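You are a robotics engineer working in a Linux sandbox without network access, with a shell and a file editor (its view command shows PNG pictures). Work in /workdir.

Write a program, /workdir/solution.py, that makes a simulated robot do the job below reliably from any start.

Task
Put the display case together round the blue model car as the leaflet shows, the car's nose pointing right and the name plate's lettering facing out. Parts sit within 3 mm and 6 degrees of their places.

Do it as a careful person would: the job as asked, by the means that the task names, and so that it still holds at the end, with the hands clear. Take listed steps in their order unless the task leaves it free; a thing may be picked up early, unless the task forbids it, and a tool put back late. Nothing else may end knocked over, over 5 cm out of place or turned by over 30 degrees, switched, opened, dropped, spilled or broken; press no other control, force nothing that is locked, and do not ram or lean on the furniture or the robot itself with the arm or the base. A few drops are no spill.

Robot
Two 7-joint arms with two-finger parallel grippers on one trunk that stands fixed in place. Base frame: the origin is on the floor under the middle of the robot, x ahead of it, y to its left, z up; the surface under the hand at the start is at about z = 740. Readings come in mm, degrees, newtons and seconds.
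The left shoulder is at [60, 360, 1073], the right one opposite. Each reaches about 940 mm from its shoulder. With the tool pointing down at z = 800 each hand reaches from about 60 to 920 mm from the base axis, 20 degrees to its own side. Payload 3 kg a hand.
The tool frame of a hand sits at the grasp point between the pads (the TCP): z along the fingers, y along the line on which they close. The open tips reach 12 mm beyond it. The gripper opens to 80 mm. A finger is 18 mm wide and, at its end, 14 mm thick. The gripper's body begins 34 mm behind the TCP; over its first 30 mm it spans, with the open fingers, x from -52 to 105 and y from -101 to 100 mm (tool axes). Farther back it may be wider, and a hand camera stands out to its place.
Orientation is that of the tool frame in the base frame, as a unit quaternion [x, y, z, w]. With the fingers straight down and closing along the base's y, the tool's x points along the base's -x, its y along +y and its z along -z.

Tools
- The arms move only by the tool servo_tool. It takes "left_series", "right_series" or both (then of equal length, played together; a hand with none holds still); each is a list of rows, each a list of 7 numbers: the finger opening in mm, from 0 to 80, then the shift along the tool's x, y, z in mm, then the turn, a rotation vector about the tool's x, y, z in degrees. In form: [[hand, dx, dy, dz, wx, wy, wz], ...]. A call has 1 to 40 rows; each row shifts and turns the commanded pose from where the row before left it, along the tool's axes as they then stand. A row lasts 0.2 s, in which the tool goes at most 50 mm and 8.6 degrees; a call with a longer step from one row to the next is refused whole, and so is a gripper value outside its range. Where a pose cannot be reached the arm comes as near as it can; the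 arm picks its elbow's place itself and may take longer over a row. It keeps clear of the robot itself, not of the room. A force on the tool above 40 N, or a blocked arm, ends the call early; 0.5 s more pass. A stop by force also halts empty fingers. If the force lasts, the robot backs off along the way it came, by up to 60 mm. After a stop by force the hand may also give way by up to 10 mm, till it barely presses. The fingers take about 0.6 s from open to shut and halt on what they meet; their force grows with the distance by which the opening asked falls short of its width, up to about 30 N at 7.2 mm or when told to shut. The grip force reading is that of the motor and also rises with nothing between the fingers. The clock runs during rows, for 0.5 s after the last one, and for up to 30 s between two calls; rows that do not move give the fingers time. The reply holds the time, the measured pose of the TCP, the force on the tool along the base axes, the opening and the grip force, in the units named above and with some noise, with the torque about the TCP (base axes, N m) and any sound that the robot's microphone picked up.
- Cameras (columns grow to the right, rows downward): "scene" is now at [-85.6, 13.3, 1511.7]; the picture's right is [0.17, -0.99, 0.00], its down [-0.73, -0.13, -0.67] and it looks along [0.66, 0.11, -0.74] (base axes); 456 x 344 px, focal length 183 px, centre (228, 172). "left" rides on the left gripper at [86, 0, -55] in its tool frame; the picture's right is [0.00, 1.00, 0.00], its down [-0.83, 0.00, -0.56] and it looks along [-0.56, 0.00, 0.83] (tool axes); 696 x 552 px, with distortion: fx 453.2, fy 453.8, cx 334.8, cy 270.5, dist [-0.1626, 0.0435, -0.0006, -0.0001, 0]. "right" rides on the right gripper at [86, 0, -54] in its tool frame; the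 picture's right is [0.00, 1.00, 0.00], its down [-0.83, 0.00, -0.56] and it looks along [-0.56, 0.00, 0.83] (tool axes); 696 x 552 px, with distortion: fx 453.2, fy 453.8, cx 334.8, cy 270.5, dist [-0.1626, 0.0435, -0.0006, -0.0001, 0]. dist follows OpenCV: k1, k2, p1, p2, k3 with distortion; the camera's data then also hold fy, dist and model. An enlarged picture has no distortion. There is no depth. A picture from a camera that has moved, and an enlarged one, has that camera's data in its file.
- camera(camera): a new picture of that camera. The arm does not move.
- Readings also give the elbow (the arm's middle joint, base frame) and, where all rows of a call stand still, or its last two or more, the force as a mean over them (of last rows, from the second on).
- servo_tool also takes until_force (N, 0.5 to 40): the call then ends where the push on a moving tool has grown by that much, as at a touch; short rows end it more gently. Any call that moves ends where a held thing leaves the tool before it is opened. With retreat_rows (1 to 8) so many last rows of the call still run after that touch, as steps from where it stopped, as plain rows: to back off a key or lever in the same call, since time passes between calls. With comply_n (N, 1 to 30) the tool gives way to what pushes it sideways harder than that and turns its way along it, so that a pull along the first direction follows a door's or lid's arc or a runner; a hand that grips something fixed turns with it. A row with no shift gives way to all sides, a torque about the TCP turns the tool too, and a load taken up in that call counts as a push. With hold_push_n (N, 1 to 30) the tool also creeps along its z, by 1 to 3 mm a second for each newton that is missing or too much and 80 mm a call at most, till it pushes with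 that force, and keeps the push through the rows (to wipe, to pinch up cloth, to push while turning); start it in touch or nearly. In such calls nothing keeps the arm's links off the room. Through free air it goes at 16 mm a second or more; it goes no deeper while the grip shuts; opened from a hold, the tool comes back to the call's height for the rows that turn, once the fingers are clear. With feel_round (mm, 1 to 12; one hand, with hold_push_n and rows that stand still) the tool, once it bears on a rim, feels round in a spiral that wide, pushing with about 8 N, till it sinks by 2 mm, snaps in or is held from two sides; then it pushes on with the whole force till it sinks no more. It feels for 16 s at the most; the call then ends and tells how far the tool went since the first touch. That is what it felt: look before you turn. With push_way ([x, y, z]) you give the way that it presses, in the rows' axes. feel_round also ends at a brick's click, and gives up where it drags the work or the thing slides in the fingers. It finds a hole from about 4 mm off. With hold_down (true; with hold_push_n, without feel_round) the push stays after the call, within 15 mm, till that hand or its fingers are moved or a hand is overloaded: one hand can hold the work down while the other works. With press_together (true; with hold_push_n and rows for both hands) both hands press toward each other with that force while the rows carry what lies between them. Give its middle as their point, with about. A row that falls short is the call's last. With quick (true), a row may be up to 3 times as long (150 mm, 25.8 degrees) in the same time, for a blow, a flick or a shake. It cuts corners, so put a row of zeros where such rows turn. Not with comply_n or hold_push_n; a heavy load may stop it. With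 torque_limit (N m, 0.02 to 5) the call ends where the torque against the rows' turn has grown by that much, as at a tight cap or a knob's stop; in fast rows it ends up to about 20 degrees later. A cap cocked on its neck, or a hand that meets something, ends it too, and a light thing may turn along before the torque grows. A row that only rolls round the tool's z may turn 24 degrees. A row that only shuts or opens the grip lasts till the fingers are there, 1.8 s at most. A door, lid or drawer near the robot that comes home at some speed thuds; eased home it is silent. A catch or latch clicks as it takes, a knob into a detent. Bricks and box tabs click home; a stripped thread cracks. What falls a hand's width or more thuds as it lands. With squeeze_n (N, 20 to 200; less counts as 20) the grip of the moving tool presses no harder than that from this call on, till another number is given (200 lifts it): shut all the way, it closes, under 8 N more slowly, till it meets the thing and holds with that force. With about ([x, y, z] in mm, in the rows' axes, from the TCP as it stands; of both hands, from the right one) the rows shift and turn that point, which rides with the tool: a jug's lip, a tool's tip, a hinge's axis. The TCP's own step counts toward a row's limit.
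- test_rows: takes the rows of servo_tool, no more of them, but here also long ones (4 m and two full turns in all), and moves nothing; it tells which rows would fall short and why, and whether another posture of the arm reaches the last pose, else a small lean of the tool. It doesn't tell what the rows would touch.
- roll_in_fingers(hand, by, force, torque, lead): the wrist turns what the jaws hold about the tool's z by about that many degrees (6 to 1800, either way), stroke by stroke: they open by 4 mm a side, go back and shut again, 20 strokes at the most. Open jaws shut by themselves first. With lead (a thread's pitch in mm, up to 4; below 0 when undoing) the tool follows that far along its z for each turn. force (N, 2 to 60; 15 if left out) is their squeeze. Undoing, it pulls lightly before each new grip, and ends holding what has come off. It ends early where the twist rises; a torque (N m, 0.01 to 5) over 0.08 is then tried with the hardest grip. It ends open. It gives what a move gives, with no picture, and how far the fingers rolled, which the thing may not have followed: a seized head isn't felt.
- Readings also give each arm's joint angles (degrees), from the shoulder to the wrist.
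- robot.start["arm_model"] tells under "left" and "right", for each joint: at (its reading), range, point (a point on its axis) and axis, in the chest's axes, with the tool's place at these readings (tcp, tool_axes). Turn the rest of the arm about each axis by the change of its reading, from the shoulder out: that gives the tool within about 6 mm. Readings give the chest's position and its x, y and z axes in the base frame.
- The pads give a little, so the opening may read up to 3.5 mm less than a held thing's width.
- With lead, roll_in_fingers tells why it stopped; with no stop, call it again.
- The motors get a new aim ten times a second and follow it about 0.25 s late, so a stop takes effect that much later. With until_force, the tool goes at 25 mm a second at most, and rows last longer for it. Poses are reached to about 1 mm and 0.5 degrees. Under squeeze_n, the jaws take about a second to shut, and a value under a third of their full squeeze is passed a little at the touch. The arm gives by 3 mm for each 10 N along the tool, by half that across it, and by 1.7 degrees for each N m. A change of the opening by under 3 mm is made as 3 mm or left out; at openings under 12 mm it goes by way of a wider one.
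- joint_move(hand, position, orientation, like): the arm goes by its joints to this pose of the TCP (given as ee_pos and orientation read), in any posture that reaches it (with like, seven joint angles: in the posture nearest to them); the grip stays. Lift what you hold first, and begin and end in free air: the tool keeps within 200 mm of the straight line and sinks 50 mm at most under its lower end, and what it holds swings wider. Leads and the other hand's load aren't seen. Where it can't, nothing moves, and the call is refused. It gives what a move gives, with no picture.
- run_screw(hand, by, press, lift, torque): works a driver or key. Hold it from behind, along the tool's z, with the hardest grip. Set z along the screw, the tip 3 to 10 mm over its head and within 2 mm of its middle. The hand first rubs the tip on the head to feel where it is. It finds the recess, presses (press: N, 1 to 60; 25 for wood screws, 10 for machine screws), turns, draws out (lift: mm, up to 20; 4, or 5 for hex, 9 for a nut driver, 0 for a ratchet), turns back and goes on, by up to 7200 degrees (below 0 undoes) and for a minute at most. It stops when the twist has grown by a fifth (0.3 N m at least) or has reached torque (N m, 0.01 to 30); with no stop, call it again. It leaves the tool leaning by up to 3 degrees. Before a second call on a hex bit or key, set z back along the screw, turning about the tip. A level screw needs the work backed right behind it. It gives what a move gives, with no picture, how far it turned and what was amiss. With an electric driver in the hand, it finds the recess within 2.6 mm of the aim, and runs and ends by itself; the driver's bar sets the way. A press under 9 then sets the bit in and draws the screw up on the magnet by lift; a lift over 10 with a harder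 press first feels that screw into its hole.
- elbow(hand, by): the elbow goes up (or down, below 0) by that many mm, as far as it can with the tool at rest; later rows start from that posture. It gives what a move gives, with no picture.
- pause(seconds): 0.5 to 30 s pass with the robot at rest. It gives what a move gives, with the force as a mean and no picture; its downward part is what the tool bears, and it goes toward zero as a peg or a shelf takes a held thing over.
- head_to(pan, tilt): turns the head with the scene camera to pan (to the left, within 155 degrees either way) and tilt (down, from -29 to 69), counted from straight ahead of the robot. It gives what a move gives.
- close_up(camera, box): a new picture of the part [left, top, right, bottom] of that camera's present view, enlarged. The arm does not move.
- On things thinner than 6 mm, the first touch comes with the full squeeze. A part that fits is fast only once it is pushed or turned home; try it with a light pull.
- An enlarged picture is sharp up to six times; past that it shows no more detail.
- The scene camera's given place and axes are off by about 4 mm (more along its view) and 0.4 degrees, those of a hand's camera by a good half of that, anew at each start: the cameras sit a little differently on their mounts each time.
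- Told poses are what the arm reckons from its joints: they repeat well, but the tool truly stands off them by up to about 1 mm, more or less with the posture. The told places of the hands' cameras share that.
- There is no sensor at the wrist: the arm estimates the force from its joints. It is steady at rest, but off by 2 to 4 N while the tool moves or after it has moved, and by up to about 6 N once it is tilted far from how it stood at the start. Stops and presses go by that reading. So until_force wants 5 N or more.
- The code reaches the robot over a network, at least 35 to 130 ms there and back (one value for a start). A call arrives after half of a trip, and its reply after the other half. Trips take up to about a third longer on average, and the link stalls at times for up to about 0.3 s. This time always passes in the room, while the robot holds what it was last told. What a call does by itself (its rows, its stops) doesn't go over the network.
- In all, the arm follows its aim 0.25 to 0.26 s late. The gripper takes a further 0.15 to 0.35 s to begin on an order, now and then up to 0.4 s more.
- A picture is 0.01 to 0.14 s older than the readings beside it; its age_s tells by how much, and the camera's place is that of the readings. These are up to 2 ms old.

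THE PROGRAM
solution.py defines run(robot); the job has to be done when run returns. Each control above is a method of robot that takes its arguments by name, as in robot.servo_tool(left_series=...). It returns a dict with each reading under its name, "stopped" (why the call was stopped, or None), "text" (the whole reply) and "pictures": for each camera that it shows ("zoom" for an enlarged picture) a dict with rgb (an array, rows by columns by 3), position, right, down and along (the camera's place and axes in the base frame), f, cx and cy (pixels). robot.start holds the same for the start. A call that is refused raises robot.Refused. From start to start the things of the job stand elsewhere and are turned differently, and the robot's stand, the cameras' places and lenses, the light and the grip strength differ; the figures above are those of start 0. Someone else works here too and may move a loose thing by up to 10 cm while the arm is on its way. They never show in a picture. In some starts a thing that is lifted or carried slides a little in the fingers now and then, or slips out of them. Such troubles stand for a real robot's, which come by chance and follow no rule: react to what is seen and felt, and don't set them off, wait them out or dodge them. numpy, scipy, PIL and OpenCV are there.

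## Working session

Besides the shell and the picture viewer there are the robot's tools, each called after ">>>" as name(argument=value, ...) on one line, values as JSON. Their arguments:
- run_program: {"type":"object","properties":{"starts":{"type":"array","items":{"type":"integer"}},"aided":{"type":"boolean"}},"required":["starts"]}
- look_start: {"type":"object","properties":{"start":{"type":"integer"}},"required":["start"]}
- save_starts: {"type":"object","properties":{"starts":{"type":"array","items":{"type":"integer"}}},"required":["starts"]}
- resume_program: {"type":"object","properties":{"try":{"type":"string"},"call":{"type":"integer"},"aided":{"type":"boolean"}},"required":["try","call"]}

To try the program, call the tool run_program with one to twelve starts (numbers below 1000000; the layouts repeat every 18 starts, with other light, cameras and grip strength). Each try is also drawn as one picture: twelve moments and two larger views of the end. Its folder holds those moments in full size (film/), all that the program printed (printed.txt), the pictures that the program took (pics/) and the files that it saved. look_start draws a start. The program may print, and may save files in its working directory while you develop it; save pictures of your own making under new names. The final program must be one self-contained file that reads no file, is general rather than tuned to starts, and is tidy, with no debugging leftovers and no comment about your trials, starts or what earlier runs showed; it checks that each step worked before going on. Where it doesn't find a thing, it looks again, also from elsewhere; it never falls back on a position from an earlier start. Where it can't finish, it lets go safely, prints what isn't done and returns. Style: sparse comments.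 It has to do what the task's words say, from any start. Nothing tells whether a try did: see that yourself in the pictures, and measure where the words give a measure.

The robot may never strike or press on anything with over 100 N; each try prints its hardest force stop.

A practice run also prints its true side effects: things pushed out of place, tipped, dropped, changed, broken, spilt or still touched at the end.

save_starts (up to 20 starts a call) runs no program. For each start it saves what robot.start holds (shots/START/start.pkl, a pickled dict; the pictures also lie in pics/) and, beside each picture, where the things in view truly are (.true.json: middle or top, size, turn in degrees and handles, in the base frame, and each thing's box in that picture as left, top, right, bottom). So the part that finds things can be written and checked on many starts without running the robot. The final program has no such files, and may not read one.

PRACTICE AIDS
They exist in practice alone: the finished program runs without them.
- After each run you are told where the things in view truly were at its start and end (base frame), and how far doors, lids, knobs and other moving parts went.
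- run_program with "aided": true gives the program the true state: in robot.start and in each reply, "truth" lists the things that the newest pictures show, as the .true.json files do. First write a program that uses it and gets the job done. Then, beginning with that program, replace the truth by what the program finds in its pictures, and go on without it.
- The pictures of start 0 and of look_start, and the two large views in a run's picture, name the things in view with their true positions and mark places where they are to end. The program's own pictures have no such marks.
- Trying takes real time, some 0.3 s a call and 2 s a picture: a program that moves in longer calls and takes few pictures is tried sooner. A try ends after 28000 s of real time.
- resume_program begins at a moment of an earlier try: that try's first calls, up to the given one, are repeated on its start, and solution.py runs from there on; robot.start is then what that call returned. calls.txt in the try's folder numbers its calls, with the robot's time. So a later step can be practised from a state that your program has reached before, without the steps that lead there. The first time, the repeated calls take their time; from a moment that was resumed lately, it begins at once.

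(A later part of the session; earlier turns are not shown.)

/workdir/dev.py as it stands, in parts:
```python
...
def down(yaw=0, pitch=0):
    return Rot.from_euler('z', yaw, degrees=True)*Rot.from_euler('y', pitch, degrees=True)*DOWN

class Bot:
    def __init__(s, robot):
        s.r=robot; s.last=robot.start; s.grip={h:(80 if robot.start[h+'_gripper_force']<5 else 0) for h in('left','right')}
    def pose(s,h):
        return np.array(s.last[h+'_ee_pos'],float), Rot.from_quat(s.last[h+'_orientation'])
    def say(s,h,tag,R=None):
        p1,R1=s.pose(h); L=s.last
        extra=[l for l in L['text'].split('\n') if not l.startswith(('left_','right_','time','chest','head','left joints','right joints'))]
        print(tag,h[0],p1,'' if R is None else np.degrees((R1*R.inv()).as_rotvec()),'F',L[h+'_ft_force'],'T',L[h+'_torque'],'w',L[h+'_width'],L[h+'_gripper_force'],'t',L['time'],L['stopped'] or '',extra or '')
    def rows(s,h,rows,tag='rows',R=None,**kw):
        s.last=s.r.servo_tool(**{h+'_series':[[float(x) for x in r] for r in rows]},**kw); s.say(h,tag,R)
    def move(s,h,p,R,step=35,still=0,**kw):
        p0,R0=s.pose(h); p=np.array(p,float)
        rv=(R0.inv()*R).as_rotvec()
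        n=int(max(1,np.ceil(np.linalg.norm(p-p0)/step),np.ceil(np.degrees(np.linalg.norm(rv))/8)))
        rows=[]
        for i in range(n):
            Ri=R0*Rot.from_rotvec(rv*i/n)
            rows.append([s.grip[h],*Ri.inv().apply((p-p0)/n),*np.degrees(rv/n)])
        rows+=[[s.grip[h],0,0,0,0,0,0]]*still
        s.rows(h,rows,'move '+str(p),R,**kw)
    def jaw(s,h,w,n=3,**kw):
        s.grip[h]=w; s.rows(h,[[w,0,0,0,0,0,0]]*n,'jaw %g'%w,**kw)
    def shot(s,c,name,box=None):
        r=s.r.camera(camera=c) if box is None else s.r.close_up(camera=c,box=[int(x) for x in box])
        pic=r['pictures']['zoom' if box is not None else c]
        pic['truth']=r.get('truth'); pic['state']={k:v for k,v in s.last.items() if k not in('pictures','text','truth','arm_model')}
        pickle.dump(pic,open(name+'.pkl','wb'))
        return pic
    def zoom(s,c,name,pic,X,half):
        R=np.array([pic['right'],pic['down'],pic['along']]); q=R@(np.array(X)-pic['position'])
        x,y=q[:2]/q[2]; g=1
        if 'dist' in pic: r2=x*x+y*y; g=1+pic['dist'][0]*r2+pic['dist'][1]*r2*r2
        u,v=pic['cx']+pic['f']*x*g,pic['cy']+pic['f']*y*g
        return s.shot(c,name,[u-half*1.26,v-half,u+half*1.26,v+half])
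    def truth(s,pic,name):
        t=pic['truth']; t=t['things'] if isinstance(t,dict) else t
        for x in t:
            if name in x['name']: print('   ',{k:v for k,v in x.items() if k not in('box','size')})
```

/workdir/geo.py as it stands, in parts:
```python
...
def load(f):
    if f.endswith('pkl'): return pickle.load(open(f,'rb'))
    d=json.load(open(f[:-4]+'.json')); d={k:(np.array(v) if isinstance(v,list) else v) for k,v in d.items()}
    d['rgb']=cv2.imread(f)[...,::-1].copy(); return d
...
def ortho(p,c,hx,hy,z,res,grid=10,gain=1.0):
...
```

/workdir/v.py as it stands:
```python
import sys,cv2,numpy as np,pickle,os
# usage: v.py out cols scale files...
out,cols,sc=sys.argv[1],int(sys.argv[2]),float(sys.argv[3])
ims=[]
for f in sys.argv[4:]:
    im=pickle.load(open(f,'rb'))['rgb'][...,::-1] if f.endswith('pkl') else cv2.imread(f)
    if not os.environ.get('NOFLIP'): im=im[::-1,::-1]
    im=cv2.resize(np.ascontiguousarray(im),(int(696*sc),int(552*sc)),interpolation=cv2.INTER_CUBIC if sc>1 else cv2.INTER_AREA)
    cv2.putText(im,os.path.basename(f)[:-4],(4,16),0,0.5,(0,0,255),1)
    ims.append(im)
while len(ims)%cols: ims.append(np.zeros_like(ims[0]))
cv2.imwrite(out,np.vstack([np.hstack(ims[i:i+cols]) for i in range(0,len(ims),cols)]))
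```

>>> run_program(starts=[0], aided=true)

```text
start 0: the program ran to its end; ended at 94 s after 85 calls; force stops 0; side effects: none; picture: runs/005_start0/film.png
truly, at the start (base frame, mm): slotted corner post middle [665.0, 205.0, 793.0], turned -90.0 degrees; slotted corner post middle [665.0, 155.0, 793.0], turned -90.0 degrees; slotted corner post middle [665.0, 105.0, 793.0], turned -90.0 degrees; slotted corner post middle [665.0, 55.0, 793.0], turned -90.0 degrees; blue model car middle [541.0, -185.0, 774.0], turned 0.0 degrees; long clear pane middle [540.0, -60.0, 784.0], turned 0.0 degrees; long clear pane middle [540.0, -100.0, 784.0], turned 0.0 degrees; short clear pane middle [652.0, 300.0, 784.0], turned 0.0 degrees; short clear pane middle [652.0, 260.0, 784.0], turned 0.0 degrees; clear case lid middle [553.0, 445.0, 766.0], turned -138.0 degrees; name plate middle [490.0, 283.0, 759.0], turned 0.0 degrees; case plinth middle [507.0, 115.0, 765.0], turned -90.0 degrees; display case project board middle [560.0, 105.0, 754.0], turned -90.0 degrees
truly, at the end (base frame, mm): slotted corner post middle [571.0, 225.0, 797.0], turned -90.0 degrees; slotted corner post middle [665.0, 155.0, 793.0], turned -90.0 degrees; slotted corner post middle [665.0, 105.0, 793.0], turned -90.0 degrees; slotted corner post middle [665.0, 55.0, 793.0], turned -90.0 degrees; blue model car middle [541.0, -185.0, 774.0], turned 0.0 degrees; long clear pane middle [540.0, -60.0, 784.0], turned 0.0 degrees; long clear pane middle [540.0, -100.0, 784.0], turned 0.0 degrees; short clear pane middle [652.0, 300.0, 784.0], turned 0.0 degrees; short clear pane middle [652.0, 260.0, 784.0], turned 0.0 degrees; clear case lid middle [553.0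, 445.0, 766.0], turned -138.0 degrees; name plate middle [490.0, 283.0, 759.0], turned 0.0 degrees; case plinth middle [507.0, 115.0, 765.0], turned -90.0 degrees; display case project board middle [560.0, 105.0, 754.0], turned -90.0 degrees; display case leaflet middle [864.0, 160.0, 873.0], turned -81.0 degrees
0, -0.3] T [0.07, 0.09, 0.14] w 14.0 30.2 t 89.1 stopped in row 15 (left hand): the force on the tool changed by as much as was asked; the commanded pose now lies on the row's line, as far along as the tool got ["stopped in row 15 (left hand): the force on the tool changed by as much as was asked; the commanded pose now lies on the row's line, as far along as the tool got"]
    {'name': 'slotted corner post', 'centre': [571.0, 225.0, 797.0], 'yaw': -90.0, 'tilt': 0, 'foot_top_z': [754.0, 841.0]}
    {'name': 'slotted corner post', 'centre': [665.0, 155.0, 793.0], 'yaw': -90.0, 'tilt': 0, 'foot_top_z': [750.0, 837.0]}
    {'name': 'slotted corner post', 'centre': [665.0, 105.0, 793.0], 'yaw': -90.0, 'tilt': 0, 'foot_top_z': [750.0, 837.0]}
    {'name': 'slotted corner post', 'centre': [665.0, 55.0, 793.0], 'yaw': -90.0, 'tilt': 0, 'foot_top_z': [750.0, 837.0]}
rows l [571.5 225.3 826.8]  F [-0.2, -0.7, -0.4] T [-0.07, -0.05, 0.03] w 14.0 29.9 t 91.4 stopped in row 8 (left hand): the force on the tool changed by as much as was asked; the commanded pose now lies on the row's line, as far along as the tool got ["stopped in row 8 (left hand): the force on the tool changed by as much as was asked; the commanded pose now lies on the row's line, as far along as the tool got"]
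    {'name': 'slotted corner post', 'centre': [571.0, 225.0, 797.0], 'yaw': -90.0, 'tilt': 0, 'foot_top_z': [754.0, 841.0]}
    {'name': 'slotted corner post', 'centre': [665.0, 155.0, 793.0], 'yaw': -90.0, 'tilt': 0, 'foot_top_z': [750.0, 837.0]}
    {'name': 'slotted corner post', 'centre': [665.0, 105.0, 793.0], 'yaw': -90.0, 'tilt': 0, 'foot_top_z': [750.0, 837.0]}
    {'name': 'slotted corner post', 'centre': [665.0, 55.0, 793.0], 'yaw': -90.0, 'tilt': 0, 'foot_top_z': [750.0, 837.0]}
jaw 26 l [571.4 225.3 826.8]  F [-0.5, -0.6, -1.2] T [-0.05, -0.02, 0.04] w 25.9 0.1 t 92.9  
move [571. 225. 880.] l [570.9 225.5 881.1] [-0.34  0.11 -0.11] F [-0.8, 2.2, -1.1] T [-0.12, 0.01, -0.01] w 25.9 0.1 t 94.1  
    {'name': 'slotted corner post', 'centre': [571.0, 225.0, 797.0], 'yaw': -90.0, 'tilt': 0, 'foot_top_z': [754.0, 841.0]}
    {'name': 'slotted corner post', 'centre': [665.0, 155.0, 793.0], 'yaw': -90.0, 'tilt': 0, 'foot_top_z': [750.0, 837.0]}
    {'name': 'slotted corner post', 'centre': [665.0, 105.0, 793.0], 'yaw': -90.0, 'tilt': 0, 'foot_top_z': [750.0, 837.0]}
    {'name': 'slotted corner post', 'centre': [665.0, 55.0, 793.0], 'yaw': -90.0, 'tilt': 0, 'foot_top_z': [750.0, 837.0]}
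```

```bash
cd /workdir; R=runs/005_start0; grep -v "name" $R/printed.txt | cut -c1-150 | head -56; python3 v.py tmp/b.png 2 0.9 $R/{g0,g2,g3,g3z}.pkl
```

```text
move [ 505. -250. 1100.] r [ 504.6 -250.5 1100.4] [0.11 0.   0.11] F [-1.7, 0.6, -0.1] T [-0.02, -0.06, -0.13] w 79.9 0.0 t 1.6  
move [560. 155. 900.] l [560.2 154.9 900.5] [0.11 0.   0.23] F [-0.7, 1.0, -0.9] T [-0.01, -0.02, 0.29] w 79.9 0.1 t 3.6  
[[ 0.09 -0.39  0.57  0.    0.    0.23]
 [ 0.25 -0.68  0.32 -0.11  0.    0.23]
 [ 0.41 -0.48  0.05  0.    0.    0.23]
 [-0.33 -0.57  0.39 -0.11  0.    0.23]
 [ 0.02 -0.28 -0.22 -0.11 -0.11  0.23]
 [-0.11 -0.11  0.    0.    0.    0.23]
 [ 0.42 -0.11  0.29  0.    0.    0.23]
 [ 0.19 -0.06  0.54  0.   -0.11  0.23]
 [-0.01 -0.44  0.8   0.    0.    0.23]
 [-0.62 -1.38  0.53  0.   -0.11  0.23]
 [-0.12 -1.04  0.06 -0.11 -0.11  0.23]
 [-0.07 -1.    0.33  0.    0.    0.23]]
[ 0.2  -0.26  0.22 -0.05 -0.06  0.23] [0.28 0.25 0.26 0.06 0.07 0.  ] [-0.   -0.65  0.53 -0.02 -0.07  0.24] [0.34 0.5  0.32 0.04 0.06 0.03]
[ 0.33 -1.38  0.97] [9.6, 12.4, 12.9, 128.4, -4.3, 39.5, 25.8]
[ 0.13 -1.08  0.37] [9.6, 12.6, 12.9, 128.4, -4.4, 39.3, 25.8]
[ 0.13 -1.08  0.87] [9.6, 12.6, 12.9, 128.4, -4.4, 39.3, 25.8]
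[ 0.43 -0.98  0.27] [9.6, 12.7, 12.9, 128.5, -4.4, 39.2, 25.8]
[ 0.43 -0.98  0.67] [9.6, 12.7, 12.9, 128.5, -4.4, 39.2, 25.8]
[ 0.43 -0.98  1.07] [9.6, 12.7, 12.9, 128.5, -4.4, 39.2, 25.8]
[ 0.53 -0.98  0.27] [9.6, 12.8, 12.8, 128.5, -4.5, 39.1, 25.9]
[ 0.53 -0.98  0.77] [9.6, 12.8, 12.8, 128.5, -4.5, 39.1, 25.8]
[ 0.13 -1.18  0.17] [9.7, 12.9, 12.8, 128.5, -4.5, 38.9, 25.9]
[ 0.13 -1.18  0.57] [9.7, 12.9, 12.8, 128.5, -4.5, 38.9, 25.9]
[ 0.13 -1.18  0.97] [9.7, 12.9, 12.8, 128.5, -4.5, 38.9, 25.9]
[ 0.33 -1.08  0.17] [9.7, 13.0, 12.8, 128.5, -4.6, 38.8, 25.9]
[ 0.33 -1.18  0.57] [9.7, 13.0, 12.8, 128.5, -4.5, 38.8, 25.9]
[ 0.43 -1.18  0.17] [9.7, 13.1, 12.8, 128.5, -4.6, 38.7, 25.9]
[ 0.43 -1.18  0.57] [9.7, 13.1, 12.8, 128.5, -4.6, 38.7, 25.9]
[ 0.43 -1.18  0.97] [9.7, 13.1, 12.8, 128.5, -4.6, 38.7, 25.9]
[ 0.13 -1.18  0.27] [9.7, 13.2, 12.8, 128.5, -4.6, 38.6, 26.0]
[ 0.13 -1.18  0.77] [9.7, 13.2, 12.8, 128.5, -4.6, 38.6, 26.0]
[ 0.23 -1.08  0.07] [9.7, 13.4, 12.8, 128.6, -4.7, 38.4, 26.0]
[ 0.23 -1.08  0.57] [9.7, 13.4, 12.8, 128.6, -4.7, 38.4, 26.0]
[ 0.23 -1.08  0.97] [9.7, 13.4, 12.8, 128.6, -4.7, 38.4, 26.0]
[ 0.53 -1.18  0.37] [9.7, 13.5, 12.7, 128.6, -4.7, 38.3, 26.1]
[ 0.53 -1.18  0.87] [9.7, 13.5, 12.7, 128.6, -4.7, 38.3, 26.0]
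[ 0.23 -1.08  0.37] [9.7, 13.6, 12.7, 128.6, -4.8, 38.2, 26.1]
[ 0.23 -1.08  0.77] [9.7, 13.6, 12.7, 128.6, -4.8, 38.2, 26.1]
move [665. 205. 870.] l [664.9 204.5 869.7] [ 0.    0.34 -0.34] F [-0.7, 1.7, 0.2] T [-0.19, -0.02, 0.04] w 79.9 0.0 t 72.8  
jaw 26 l [664.8 204.6 869.4]  F [-0.5, 1.4, 0.3] T [-0.16, 0.0, 0.0] w 25.9 0.0 t 74.6  
move [665. 205. 824.] l [665.2 205.  824.9] [-0.34 -0.23 -0.23] F [-0.5, 0.3, -0.7] T [-0.06, -0.09, 0.18] w 25.9 0.1 t 76.0  
move [665. 205. 824.] l [665.2 205.4 823. ] [ 0.23 -0.23  0.34] F [-0.5, 0.7, 0.6] T [-0.12, -0.05, 0.07] w 25.9 0.1 t 76.8  
jaw 0 l [665.2 205.3 823.2]  F [-0.5, 0.7, 0.6] T [-0.1, -0.08, 0.0] w 14.0 29.7 t 78.6  
move [665. 205. 844.] l [665.2 204.9 844.9] [ 0.11  0.34 -0.23] F [-1.4, 0.5, -2.0] T [0.05, -0.04, -0.14] w 14.0 29.9 t 80.5  
move [665. 205. 880.] l [664.7 204.5 879.5] [ 0.11  0.34 -0.23] F [-1.5, 0.4, -2.0] T [-0.07, -0.05, -0.04] w 14.0 30.2 t 81.7  
move [571. 225. 880.] l [570.9 225.4 879.3] [-0.23 -0.34  0.34] F [-0.7, 1.1, -1.4] T [-0.03, -0.04, 0.15] w 14.0 29.9 t 83.2  
move [571. 225. 852.] l [571.4 224.  852.3] [ 0.23 -0.34 -0.23] F [-0.5, 1.3, -1.6] T [0.03, 0.01, 0.2] w 14.0 30.0 t 84.4  
move [571. 225. 852.] l [571.4 225.2 852.1] [0.11 0.34 0.34] F [-1.1, 0.9, -1.7] T [0.07, -0.06, 0.15] w 14.0 29.8 t 85.2  
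rows l [571.5 225.4 826.9]  F [-0.4, -2.0, -0.3] T [0.07, 0.09, 0.14] w 14.0 30.2 t 89.1 stopped in row 15 (left hand): the force on the tool changed 
rows l [571.5 225.3 826.8]  F [-0.2, -0.7, -0.4] T [-0.07, -0.05, 0.03] w 14.0 29.9 t 91.4 stopped in row 8 (left hand): the force on the tool changed
jaw 26 l [571.4 225.3 826.8]  F [-0.5, -0.6, -1.2] T [-0.05, -0.02, 0.04] w 25.9 0.1 t 92.9  
move [571. 225. 880.] l [570.9 225.5 881.1] [-0.34  0.11 -0.11] F [-0.8, 2.2, -1.1] T [-0.12, 0.01, -0.01] w 25.9 0.1 t 94.1  
```

View /workdir/tmp/b.png

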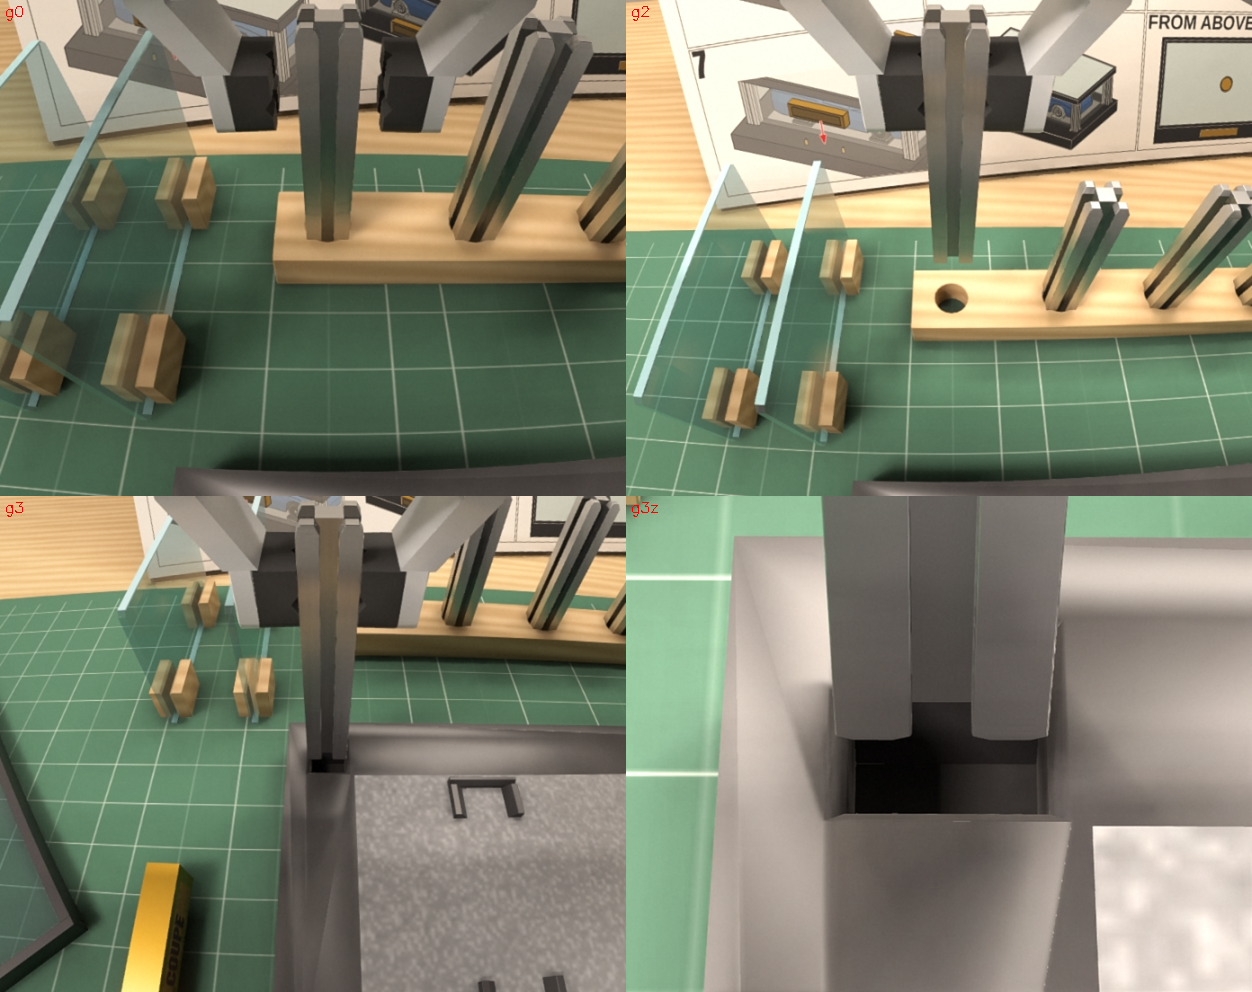

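```bash
cd /workdir
python3 - <<'E'
s=open('/workdir/dev.py').read()
a=s.index("    def say"); b=s.index("    def jaw")
s=s[:a]+'''    def say(s,h,tag,R=None):
        p1,R1=s.pose(h); L=s.last
        extra=[l[:150] for l in L['text'].split('\\n') if not l.startswith(('left_','right_','time','chest','head','left joints','right joints','stopped'))]
        print(tag,h[0],p1,np.degrees((R1*s.cmd[h][1].inv()).as_rotvec()),'F',L[h+'_ft_force'],'T',L[h+'_torque'],'w',L[h+'_width'],L[h+'_gripper_force'],'t',L['time'],(L['stopped'] or '')[:70],extra or '')
    def rows(s,h,rows,tag='rows',R=None,quiet=False,**kw):
        s.last=s.r.servo_tool(**{h+'_series':[[float(x) for x in r] for r in rows]},**kw)
        p,R=s.cmd[h]
        for r in rows:
            p=p+R.apply(r[1:4]); R=R*Rot.from_rotvec(np.radians(r[4:7]))
        pm,Rm=s.pose(h)
        if s.last['stopped'] or 'comply_n' in kw or 'hold_push_n' in kw or np.linalg.norm(pm-p)>4: s.cmd[h]=(pm,Rm)
        else: s.cmd[h]=(p+0.3*(pm-p),Rot.from_rotvec(0.3*(Rm*R.inv()).as_rotvec())*R)
        if not quiet or s.last['stopped'] or np.linalg.norm(pm-p)>2: s.say(h,tag,R)
    def move(s,h,p,R=None,step=35,still=0,quiet=True,**kw):
        p0,R0=s.cmd[h]; p=np.array(p,float); R=R0 if R is None else R
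        rv=(R0.inv()*R).as_rotvec()
        n=int(max(1,np.ceil(np.linalg.norm(p-p0)/step),np.ceil(np.degrees(np.linalg.norm(rv))/8)))
        rows=[]
        for i in range(n):
            Ri=R0*Rot.from_rotvec(rv*i/n)
            rows.append([s.grip[h],*Ri.inv().apply((p-p0)/n),*np.degrees(rv/n)])
        rows+=[[s.grip[h],0,0,0,0,0,0]]*still
        s.rows(h,rows,'move '+str(p),R,quiet=quiet and not kw,**kw)
'''+s[b:]
s=s.replace("for h in('left','right')}","for h in('left','right')}; s.cmd={h:s.pose(h) for h in('left','right')}")
s=s.replace("print('   ',{k:v for k,v in x.items() if k not in('box','size')})","print('   ',x['name'][:12],x['centre'],x['yaw'],x['tilt'],x['foot_top_z'])")
open('/workdir/dev.py','w').write(s)
E
cat > e.py <<'E'
def run(robot):
    b=Bot(robot); L,Rr='left','right'
    b.move(Rr,[505,-250,1100],down())
    b.grip[L]=26
    for y,(sx,sy) in zip((205,155,105,55),((571,225),(571,5),(463,225),(463,5))):
        R=down(0,-15)
        b.move(L,[665,y,880],R); b.move(L,[665,y,824],R,step=15); b.jaw(L,0,1)
        b.move(L,[665,y,935],R,step=15); b.move(L,[sx,sy,935],R); b.move(L,[sx,sy,852],R,step=20)
        b.move(L,[sx,sy,820],R,step=2,until_force=10); b.jaw(L,26,1)
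        b.move(L,[sx,sy,880],R)
    b.move(L,[500,330,1000],down())
    b.move(Rr,[540,-185,950],down())
    p=b.shot('scene','s1'); b.truth(p,'post')
    b.move(Rr,[545,-185,900],down(0,34)); b.move(Rr,[580,-185,900],down(0,34));b.shot(Rr,'ctop')
    b.move(Rr,[540,-185,900],down(0,0))
    b.move(Rr,[540,-230,860],down(90,0));b.move(Rr,[540,-260,860],down(90,-25)); b.shot(Rr,'cside')
    b.move(Rr,[540,-185,900],down(0,0))
    b.move(Rr,[543,-185,830],down(0,0))
    for z in (803,798,794,790,786,782,778):
        b.move(Rr,[543,-185,z],down(),step=3,until_force=6)
        if b.last['stopped']: break
        b.jaw(Rr,0,1); b.shot(Rr,'cg%d'%z); b.jaw(Rr,80,1)
    b.move(Rr,[543,-185,830],down(0,0))
    p=b.shot(Rr,'c9'); b.truth(p,'car')
E
cat dev.py e.py > solution.py
```

```text
(no output)
```

>>> run_program(starts=[0], aided=true)

```text
start 0: the program ran to its end; ended at 114 s after 76 calls; force stops 0; side effects: none; picture: runs/006_start0/film.png
truly, at the start (base frame, mm): slotted corner post middle [665.0, 205.0, 793.0], turned -90.0 degrees; slotted corner post middle [665.0, 155.0, 793.0], turned -90.0 degrees; slotted corner post middle [665.0, 105.0, 793.0], turned -90.0 degrees; slotted corner post middle [665.0, 55.0, 793.0], turned -90.0 degrees; blue model car middle [541.0, -185.0, 774.0], turned 0.0 degrees; long clear pane middle [540.0, -60.0, 784.0], turned 0.0 degrees; long clear pane middle [540.0, -100.0, 784.0], turned 0.0 degrees; short clear pane middle [652.0, 300.0, 784.0], turned 0.0 degrees; short clear pane middle [652.0, 260.0, 784.0], turned 0.0 degrees; clear case lid middle [553.0, 445.0, 766.0], turned -138.0 degrees; name plate middle [490.0, 283.0, 759.0], turned 0.0 degrees; case plinth middle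 [507.0, 115.0, 765.0], turned -90.0 degrees; display case project board middle [560.0, 105.0, 754.0], turned -90.0 degrees
truly, at the end (base frame, mm): slotted corner post middle [571.0, 225.0, 797.0], turned -90.0 degrees; slotted corner post middle [571.0, 5.0, 797.0], turned -90.0 degrees; slotted corner post middle [463.0, 225.0, 797.0], turned -90.0 degrees; slotted corner post middle [463.0, 5.0, 797.0], turned -90.0 degrees; blue model car middle [541.0, -185.0, 774.0], turned 0.0 degrees; long clear pane middle [540.0, -60.0, 784.0], turned 0.0 degrees; long clear pane middle [540.0, -100.0, 784.0], turned 0.0 degrees; short clear pane middle [652.0, 300.0, 784.0], turned 0.0 degrees; short clear pane middle [652.0, 260.0, 784.0], turned 0.0 degrees; clear case lid middle [553.0, 445.0, 766.0], turned -138.0 degrees; name plate middle [490.0, 283.0, 759.0], turned 0.0 degrees; display case project board middle [560.0, 105.0, 754.0], turned -90.0 degrees; case plinth middle [507.0, 115.0, 765.0], turned -90.0 degrees; display case leaflet middle [864.0, 160.0, 873.0], turned -81.0 degrees
7.0] -90.0 0 [754.0, 841.0]
    slotted corn [463.0, 5.0, 797.0] -90.0 0 [754.0, 841.0]
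move [ 543. -185.  803.] r [ 542.8 -185.6  802.5] [ 0.16  0.16 -0.  ] F [-2.8, -0.3, -0.4] T [-0.07, -0.2, 0.11] w 79.9 0.1 t 86.8  
jaw 0 r [ 544.5 -184.5  809.5] [0. 0. 0.] F [-2.3, -0.6, 9.3] T [0.12, -0.35, -0.09] w 0.0 23.1 t 88.6  
jaw 80 r [ 544.3 -184.4  809.6] [-0.08  0.16 -0.  ] F [-2.9, -1.5, -1.5] T [0.05, -0.34, 0.01] w 79.9 0.0 t 90.8  
move [ 543. -185.  798.] r [ 540.9 -185.5  791.4] [0. 0. 0.] F [-2.4, -0.7, 0.0] T [0.03, -0.26, 0.15] w 79.9 0.1 t 92.2  
jaw 0 r [ 541.  -185.5  791.8] [0.   0.   0.08] F [-3.0, -1.1, 2.8] T [0.0, -0.25, 0.2] w 74.0 29.5 t 93.7  
jaw 80 r [ 541.2 -185.5  790.8] [0.   0.   0.06] F [-2.7, -0.8, -0.5] T [-0.03, -0.33, 0.17] w 79.9 0.1 t 94.8  
move [ 543. -185.  794.] r [ 543.  -185.1  793.6] [-0.08 -0.    0.08] F [-2.3, 0.6, -1.3] T [-0.07, -0.29, -0.04] w 79.9 0.1 t 95.8  
jaw 0 r [ 542.8 -185.5  794.4] [ 0.18  0.   -0.02] F [-2.8, -0.1, -0.8] T [0.12, -0.34, -0.08] w 72.4 29.9 t 97.5  
jaw 80 r [ 542.9 -185.5  794.5] [ 0.13  0.   -0.02] F [-2.4, -0.7, -0.9] T [0.13, -0.35, -0.11] w 79.9 0.0 t 98.9  
move [ 543. -185.  790.] r [ 543.  -184.6  789.9] [ 0.16 -0.    0.08] F [-1.6, -1.2, -0.1] T [0.06, -0.23, 0.04] w 79.9 0.1 t 99.9  
jaw 0 r [ 543.  -185.1  789.5] [ 0.03  0.   -0.02] F [-2.2, -1.2, -0.3] T [0.03, -0.3, 0.07] w 75.3 29.8 t 101.4  
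jaw 80 r [ 543.1 -185.1  789.6] [ 0.02  0.   -0.02] F [-2.3, -1.3, -0.4] T [0.04, -0.39, 0.08] w 79.9 0.0 t 102.7  
move [ 543. -185.  786.] r [ 543.1 -185.2  785.8] [ 0.08 -0.    0.  ] F [-2.8, -1.5, -0.8] T [0.07, -0.39, 0.27] w 79.9 0.0 t 103.8  
jaw 0 r [ 543.2 -185.2  785.7] [ 0.06 -0.    0.  ] F [-2.7, -1.6, -0.8] T [0.13, -0.38, 0.23] w 77.0 30.2 t 105.5  
jaw 80 r [ 543.2 -185.2  785.7] [ 0.04 -0.    0.  ] F [-2.7, -1.6, -0.9] T [0.08, -0.38, 0.25] w 79.9 0.0 t 106.9  
move [ 543. -185.  782.] r [ 543.1 -185.   782.9] [ 0.24 -0.    0.  ] F [-2.8, -1.2, 0.6] T [0.06, -0.41, 0.11] w 79.9 0.0 t 107.9  
jaw 0 r [ 543.2 -184.   783.5] [ 0.01 -0.16 -0.08] F [-1.7, 0.1, 1.5] T [0.27, -0.27, -0.01] w 77.2 30.1 t 109.6  
jaw 80 r [ 542.9 -184.5  783. ] [ 0.25 -0.19 -0.14] F [-1.3, 0.5, 1.2] T [0.06, -0.31, 0.02] w 79.9 0.1 t 111.1  
move [ 543. -185.  778.] r [ 543.1 -184.3  782.5] [0. 0. 0.] F [-2.4, -0.9, 1.1] T [0.19, -0.33, -0.09] w 79.9 0.1 t 112.2 stopped in row 2 (right hand): the force on the tool changed by as muc 
    blue model c [541.0, -185.0, 774.0] 0.0 0 [750.0, 798.0]
```

```bash
cd /workdir; R=runs/006_start0; head -12 $R/printed.txt | cut -c1-190; python3 - <<'E'
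from geo import *
R='runs/006_start0/'
a=ortho(load(R+'ctop.pkl'),(541,-185),100,55,778,4,gain=1.3)
cv2.imwrite('tmp/o.png',a)
E
python3 v.py tmp/b.png 1 0.725 $R/{cside,cg790}.pkl; python3 -c "
import cv2,numpy as np
a=cv2.imread('tmp/o.png');b=cv2.imread('tmp/b.png');h=min(len(a),len(b));cv2.imwrite('tmp/b.png',np.hstack([a[:h],b[:h]]))"
```

```text
jaw 0 l [665.4 204.9 823.4] [-0.03 -0.03  0.08] F [-0.1, 1.5, -0.4] T [-0.15, -0.03, 0.07] w 14.0 30.0 t 6.4  
move [571. 225. 820.] l [571.4 225.  827.3] [0. 0. 0.] F [-0.3, 0.8, 1.0] T [-0.1, 0.12, 0.14] w 14.0 30.1 t 15.0 stopped in row 15 (left hand): the force on the tool changed by as muc 
jaw 26 l [571.4 225.  827.3] [-0.  0. -0.] F [0.0, 0.7, 1.1] T [-0.09, 0.12, 0.15] w 25.9 0.1 t 16.0  
jaw 0 l [664.4 155.3 824.3] [-0.06  0.03 -0.01] F [-1.0, 1.1, 1.4] T [0.0, 0.12, 0.11] w 14.0 29.7 t 21.1  
move [571.   5. 820.] l [570.7   5.1 828.4] [0. 0. 0.] F [-0.2, -0.6, 0.8] T [0.02, 0.02, 0.09] w 14.0 30.1 t 30.7 stopped in row 17 (left hand): the force on the tool changed by as muc 
jaw 26 l [570.7   5.1 828.3] [0.   0.08 0.  ] F [-0.1, -0.4, 0.1] T [0.03, -0.01, 0.07] w 25.9 0.1 t 31.9  
jaw 0 l [665.1 105.2 824.3] [ 0.01 -0.03 -0.06] F [-0.9, -0.2, -0.2] T [-0.01, -0.05, 0.14] w 14.0 30.6 t 37.0  
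move [463. 225. 820.] l [463.2 224.8 828.1] [0. 0. 0.] F [-1.4, 0.7, 1.3] T [0.06, -0.18, 0.09] w 14.0 29.9 t 46.7 stopped in row 16 (left hand): the force on the tool changed by as muc 
jaw 26 l [463.1 224.7 828.1] [-0.04 -0.    0.32] F [-1.4, -0.5, 0.7] T [0.11, -0.13, 0.08] w 25.9 0.1 t 47.9  
jaw 0 l [665.6  55.2 824. ] [-0.07 -0.03  0.1 ] F [-1.4, 1.0, 0.9] T [-0.07, -0.02, -0.01] w 14.0 30.2 t 53.8  
move [463.   5. 820.] l [463.6   5.1 827.7] [0. 0. 0.] F [-1.5, 0.1, 0.7] T [-0.01, -0.16, 0.06] w 14.0 29.9 t 63.1 stopped in row 16 (left hand): the force on the tool changed by as muc 
jaw 26 l [463.6   5.1 827.7] [0. 0. 0.] F [-1.6, 0.0, 0.2] T [0.0, -0.17, 0.06] w 25.9 0.0 t 64.6  
```

View /workdir/tmp/b.png

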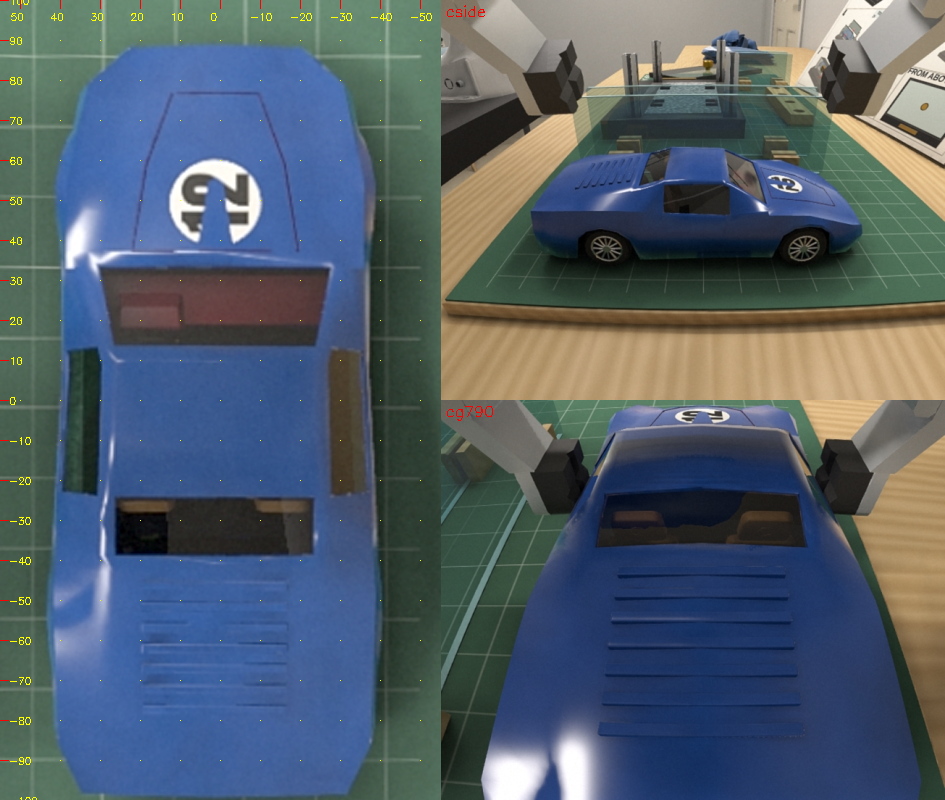

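```bash
cd /workdir
grep -n . runs/006_start0/calls.txt | sed -n 34,42p
cat > e.py <<'E'
def run(robot):
    b=Bot(robot); L,Rr='left','right'
    b.move(Rr,[505,-250,1100],down())
    b.grip[L]=26
    for y,(sx,sy) in zip((205,155,105,55),((571,225),(571,5),(463,225),(463,5))):
        R=down(0,-15)
        b.move(L,[665,y,880],R); b.move(L,[665,y,824],R,step=15); b.jaw(L,0,1)
        b.move(L,[665,y,935],R,step=15); b.move(L,[sx,sy,935],R); b.move(L,[sx,sy,852],R,step=20)
        b.move(L,[sx,sy,820],R,step=2,until_force=10); b.jaw(L,26,1)
        b.move(L,[sx,sy,880],R)
    b.move(L,[450,450,1000],down())
    print('CAR')
    b.move(Rr,[541,-185,900],down(90)); b.move(Rr,[541,-185,850],down(180))
    b.move(Rr,[541,-185,810],step=15); b.move(Rr,[541,-185,786],step=3,until_force=8); b.jaw(Rr,0,1)
    b.shot(Rr,'c0')
    b.move(Rr,[541,-185,900],step=10,quiet=False); p=b.shot(Rr,'c1'); b.truth(p,'car')
    b.move(Rr,[517,114.4,900],down(90),step=20); b.move(Rr,[517,114.4,825],step=15,quiet=False)
    p=b.shot(Rr,'c2'); b.truth(p,'car')
    b.move(Rr,[517,114.4,800],step=2,until_force=8); b.jaw(Rr,80,1)
    b.move(Rr,[517,114.4,900],step=15); p=b.shot(Rr,'c3'); b.truth(p,'car')
    print('PANES')
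    b.grip[Rr]=20
    for k,(y,x) in enumerate(((-60,571),(-100,463))):
        b.move(Rr,[540,y,900],down(0,-10)); b.move(Rr,[540,y,810],step=15); b.jaw(Rr,0,1)
        b.move(Rr,[540,y,920],step=15,quiet=False);  p=b.shot(Rr,'p%da'%k)
        b.move(Rr,[x,115,920],down(90,-10),step=20); b.move(Rr,[x,115,905],step=15,quiet=False)
        p=b.shot(Rr,'p%db'%k); b.zoom(Rr,'p%dz'%k,p,[x,222,843],50)
        b.move(Rr,[x,115,825],step=2,until_force=8)
        p=b.shot(Rr,'p%dc'%k); b.truth(p,'long')
        b.jaw(Rr,20,1); b.move(Rr,[x,115,920],step=15)
    b.move(Rr,[450,-300,1000],down(0))
    b.grip[L]=20
    for k,(y,y2) in enumerate(((260,5),(300,225))):
        b.move(L,[652,y,900],down(0,-10)); b.move(L,[652,y,810],step=15); b.jaw(L,0,1)
        b.move(L,[652,y,920],step=15,quiet=False);  p=b.shot(L,'s%da'%k)
        b.move(L,[517,y2,920],step=20); b.move(L,[517,y2,905],step=15,quiet=False)
        p=b.shot(L,'s%db'%k); b.zoom(L,'s%dz'%k,p,[467,y2,843],50)
        b.move(L,[517,y2,825],step=2,until_force=8)
        p=b.shot(L,'s%dc'%k); b.truth(p,'short')
        b.jaw(L,20,1); b.move(L,[517,y2,920],step=15)
    b.grip[L]=40
    b.move(L,[553,445,880],down(-48)); p=b.shot(L,'l0'); b.zoom(L,'l0z',p,[553,445,772],50)
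    b.move(L,[553,445,775],step=5,until_force=8); b.jaw(L,0,1)
    b.move(L,[553,445,900],step=10,quiet=False); p=b.shot(L,'l1'); b.truth(p,'lid')
    b.move(L,[517,115,900],down(0),step=20); b.move(L,[517,115,876],step=10);p=b.shot(L,'l2'); b.truth(p,'lid')
    b.move(L,[517,115,850],step=2,until_force=8);p=b.shot(L,'l3'); b.truth(p,'lid')
    b.jaw(L,40,1); b.move(L,[517,115,950]);p=b.shot(L,'l4'); b.truth(p,'')
E
cat dev.py e.py > solution.py
```

```text
34:34 59.4 s servo_tool
35:35 63.1 s servo_tool
36:36 64.6 s servo_tool
37:37 65.6 s servo_tool
38:38 68.9 s servo_tool
39:39 70.5 s servo_tool
40:40 70.7 s camera
41:41 72.4 s servo_tool
42:42 73.3 s servo_tool
```

>>> run_program(starts=[0], aided=true)

```text
start 0: the program crashed; ended at 108 s after 63 calls; force stops 0; side effects: case pane is still touched; picture: runs/007_start0/film.png
truly, at the start (base frame, mm): slotted corner post middle [665.0, 205.0, 793.0], turned -90.0 degrees; slotted corner post middle [665.0, 155.0, 793.0], turned -90.0 degrees; slotted corner post middle [665.0, 105.0, 793.0], turned -90.0 degrees; slotted corner post middle [665.0, 55.0, 793.0], turned -90.0 degrees; blue model car middle [541.0, -185.0, 774.0], turned 0.0 degrees; long clear pane middle [540.0, -60.0, 784.0], turned 0.0 degrees; long clear pane middle [540.0, -100.0, 784.0], turned 0.0 degrees; short clear pane middle [652.0, 300.0, 784.0], turned 0.0 degrees; short clear pane middle [652.0, 260.0, 784.0], turned 0.0 degrees; clear case lid middle [553.0, 445.0, 766.0], turned -138.0 degrees; name plate middle [490.0, 283.0, 759.0], turned 0.0 degrees; case plinth middle [507.0, 115.0, 765.0], turned -90.0 degrees; display case project board middle [560.0, 105.0, 754.0], turned -90.0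 degrees
truly, at the end (base frame, mm): slotted corner post middle [571.0, 225.0, 797.0], turned -90.0 degrees; slotted corner post middle [571.0, 5.0, 797.0], turned -90.0 degrees; slotted corner post middle [463.0, 225.0, 797.0], turned -90.0 degrees; slotted corner post middle [463.0, 5.0, 797.0], turned -90.0 degrees; blue model car middle [613.0, -180.0, 774.0], turned 6.0 degrees; long clear pane middle [571.0, 116.0, 879.0], turned 90.0 degrees; long clear pane middle [540.0, -100.0, 784.0], turned 0.0 degrees; short clear pane middle [652.0, 300.0, 784.0], turned 0.0 degrees; short clear pane middle [652.0, 260.0, 784.0], turned 0.0 degrees; clear case lid middle [553.0, 445.0, 766.0], turned -138.0 degrees; name plate middle [490.0, 283.0, 759.0], turned 0.0 degrees; case plinth middle [507.0, 115.0, 765.0], turned -90.0 degrees; display case project board middle [560.0, 105.0, 754.0], turned -90.0 degrees; display case leaflet middle [864.0, 160.0, 873.0], turned -81.0 degrees
hanged by as muc 
jaw 26 l [463.6   5.1 827.7] [0. 0. 0.] F [-1.6, 0.0, 0.2] T [0.0, -0.17, 0.06] w 25.9 0.0 t 64.6  
CAR
move [ 541. -185.  786.] r [ 541.7 -184.7  800.8] [0. 0. 0.] F [-1.5, -0.8, 0.7] T [0.03, -0.14, -0.04] w 79.9 0.1 t 78.0 stopped in row 6 (right hand): the force on the tool changed by as muc 
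jaw 0 r [ 541.3 -185.4  801.8] [-0.16 -0.16 -0.  ] F [-2.2, -2.2, 4.1] T [-0.01, -0.18, -0.12] w 0.0 21.8 t 79.5  
move [ 541. -185.  900.] r [ 539.9 -184.8  899.5] [-0.11 -0.11 -0.  ] F [-1.7, -0.9, -0.6] T [0.09, -0.15, -0.11] w 0.0 21.8 t 82.2  
    blue model c [613.0, -180.0, 774.0] 6.0 0 [750.0, 798.0]
move [517.  114.4 825. ] r [516.5 114.6 824.5] [-0.18 -0.1   0.04] F [-2.3, -0.5, 0.0] T [0.01, -0.34, -0.04] w 0.0 22.7 t 88.0  
    blue model c [613.0, -180.0, 774.0] 6.0 0 [750.0, 798.0]
move [517.  114.4 800. ] r [516.5 114.2 799.6] [-0.01  0.05  0.03] F [-4.0, -0.9, -1.7] T [0.06, -0.39, 0.2] w 0.0 22.7 t 91.3  
jaw 80 r [516.4 114.2 799.4] [-0.01  0.03  0.02] F [-3.9, -0.8, -1.7] T [0.06, -0.39, 0.18] w 79.4 0.1 t 92.8  
    blue model c [613.0, -180.0, 774.0] 6.0 0 [750.0, 798.0]
PANES
jaw 0 r [539.3 -59.7 810. ] [-0.    0.09  0.06] F [-1.5, -0.4, 0.4] T [0.03, -0.21, 0.14] w 3.0 30.3 t 101.0  
move [540. -60. 920.] r [539.4 -59.3 919.7] [-0.16  0.06 -0.05] F [-2.5, -0.9, -2.3] T [0.03, -0.47, 0.02] w 3.0 29.9 t 103.2  
move [571. 115. 905.] r [571.1 115.6 905.5] [ 0.22 -0.15 -0.13] F [-2.3, 0.4, -1.9] T [-0.2, -0.26, 0.02] w 3.0 30.7 t 107.5  
Traceback (most recent call last):
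  File "solution.py", line 81, in run
    b.move(Rr,[x,115,825],step=2,until_force=8)
    ~~~~~~^^^^^^^^^^^^^^^^^^^^^^^^^^^^^^^^^^^^^
  File "solution.py", line 35, in move
    s.rows(h,rows,'move '+str(p),R,quiet=quiet and not kw,**kw)
    ~~~~~~^^^^^^^^^^^^^^^^^^^^^^^^^^^^^^^^^^^^^^^^^^^^^^^^^^^^^
  File "solution.py", line 18, in rows
    s.last=s.r.servo_tool(**{h+'_series':[[float(x) for x in r] for r in rows]},**kw)
           ~~~~~~~~~~~~~~^^^^^^^^^^^^^^^^^^^^^^^^^^^^^^^^^^^^^^^^^^^^^^^^^^^^^^^^^^^^
Refused: the rows must be a list of 1 to 40 entries
```

```bash
cd /workdir; R=runs/007_start0; python3 - <<'E'
import pickle
for n in ('c0','c1'):
    p=pickle.load(open(f'/workdir/runs/007_start0/{n}.pkl','rb'))
    t=p['truth']; t=t['things'] if isinstance(t,dict) else t
    print([ (x['centre'],x['yaw']) for x in t if 'car' in x['name']])
E
sed -n 37,64p $R/calls.txt | tr '\n' ';'; python3 v.py tmp/b.png 2 0.75 $R/{c0,p0a,p0b,p0z}.pkl
```

```text
[([613.0, -180.0, 774.0], 6.0)]
[([613.0, -180.0, 774.0], 6.0)]
37 65.6 s servo_tool;38 69.0 s servo_tool;39 72.0 s servo_tool;40 75.1 s servo_tool;41 76.3 s servo_tool;42 78.0 s servo_tool;43 79.5 s servo_tool;44 79.5 s camera;45 82.2 s servo_tool;46 82.3 s camera;47 86.4 s servo_tool;48 88.0 s servo_tool;49 88.1 s camera;50 91.3 s servo_tool;51 92.8 s servo_tool;52 94.8 s servo_tool;53 94.9 s camera;54 98.0 s servo_tool;55 99.8 s servo_tool;56 101.0 s servo_tool;57 103.2 s servo_tool;58 103.3 s camera;59 106.4 s servo_tool;60 107.5 s servo_tool;61 107.5 s camera;62 107.7 s close_up;
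```

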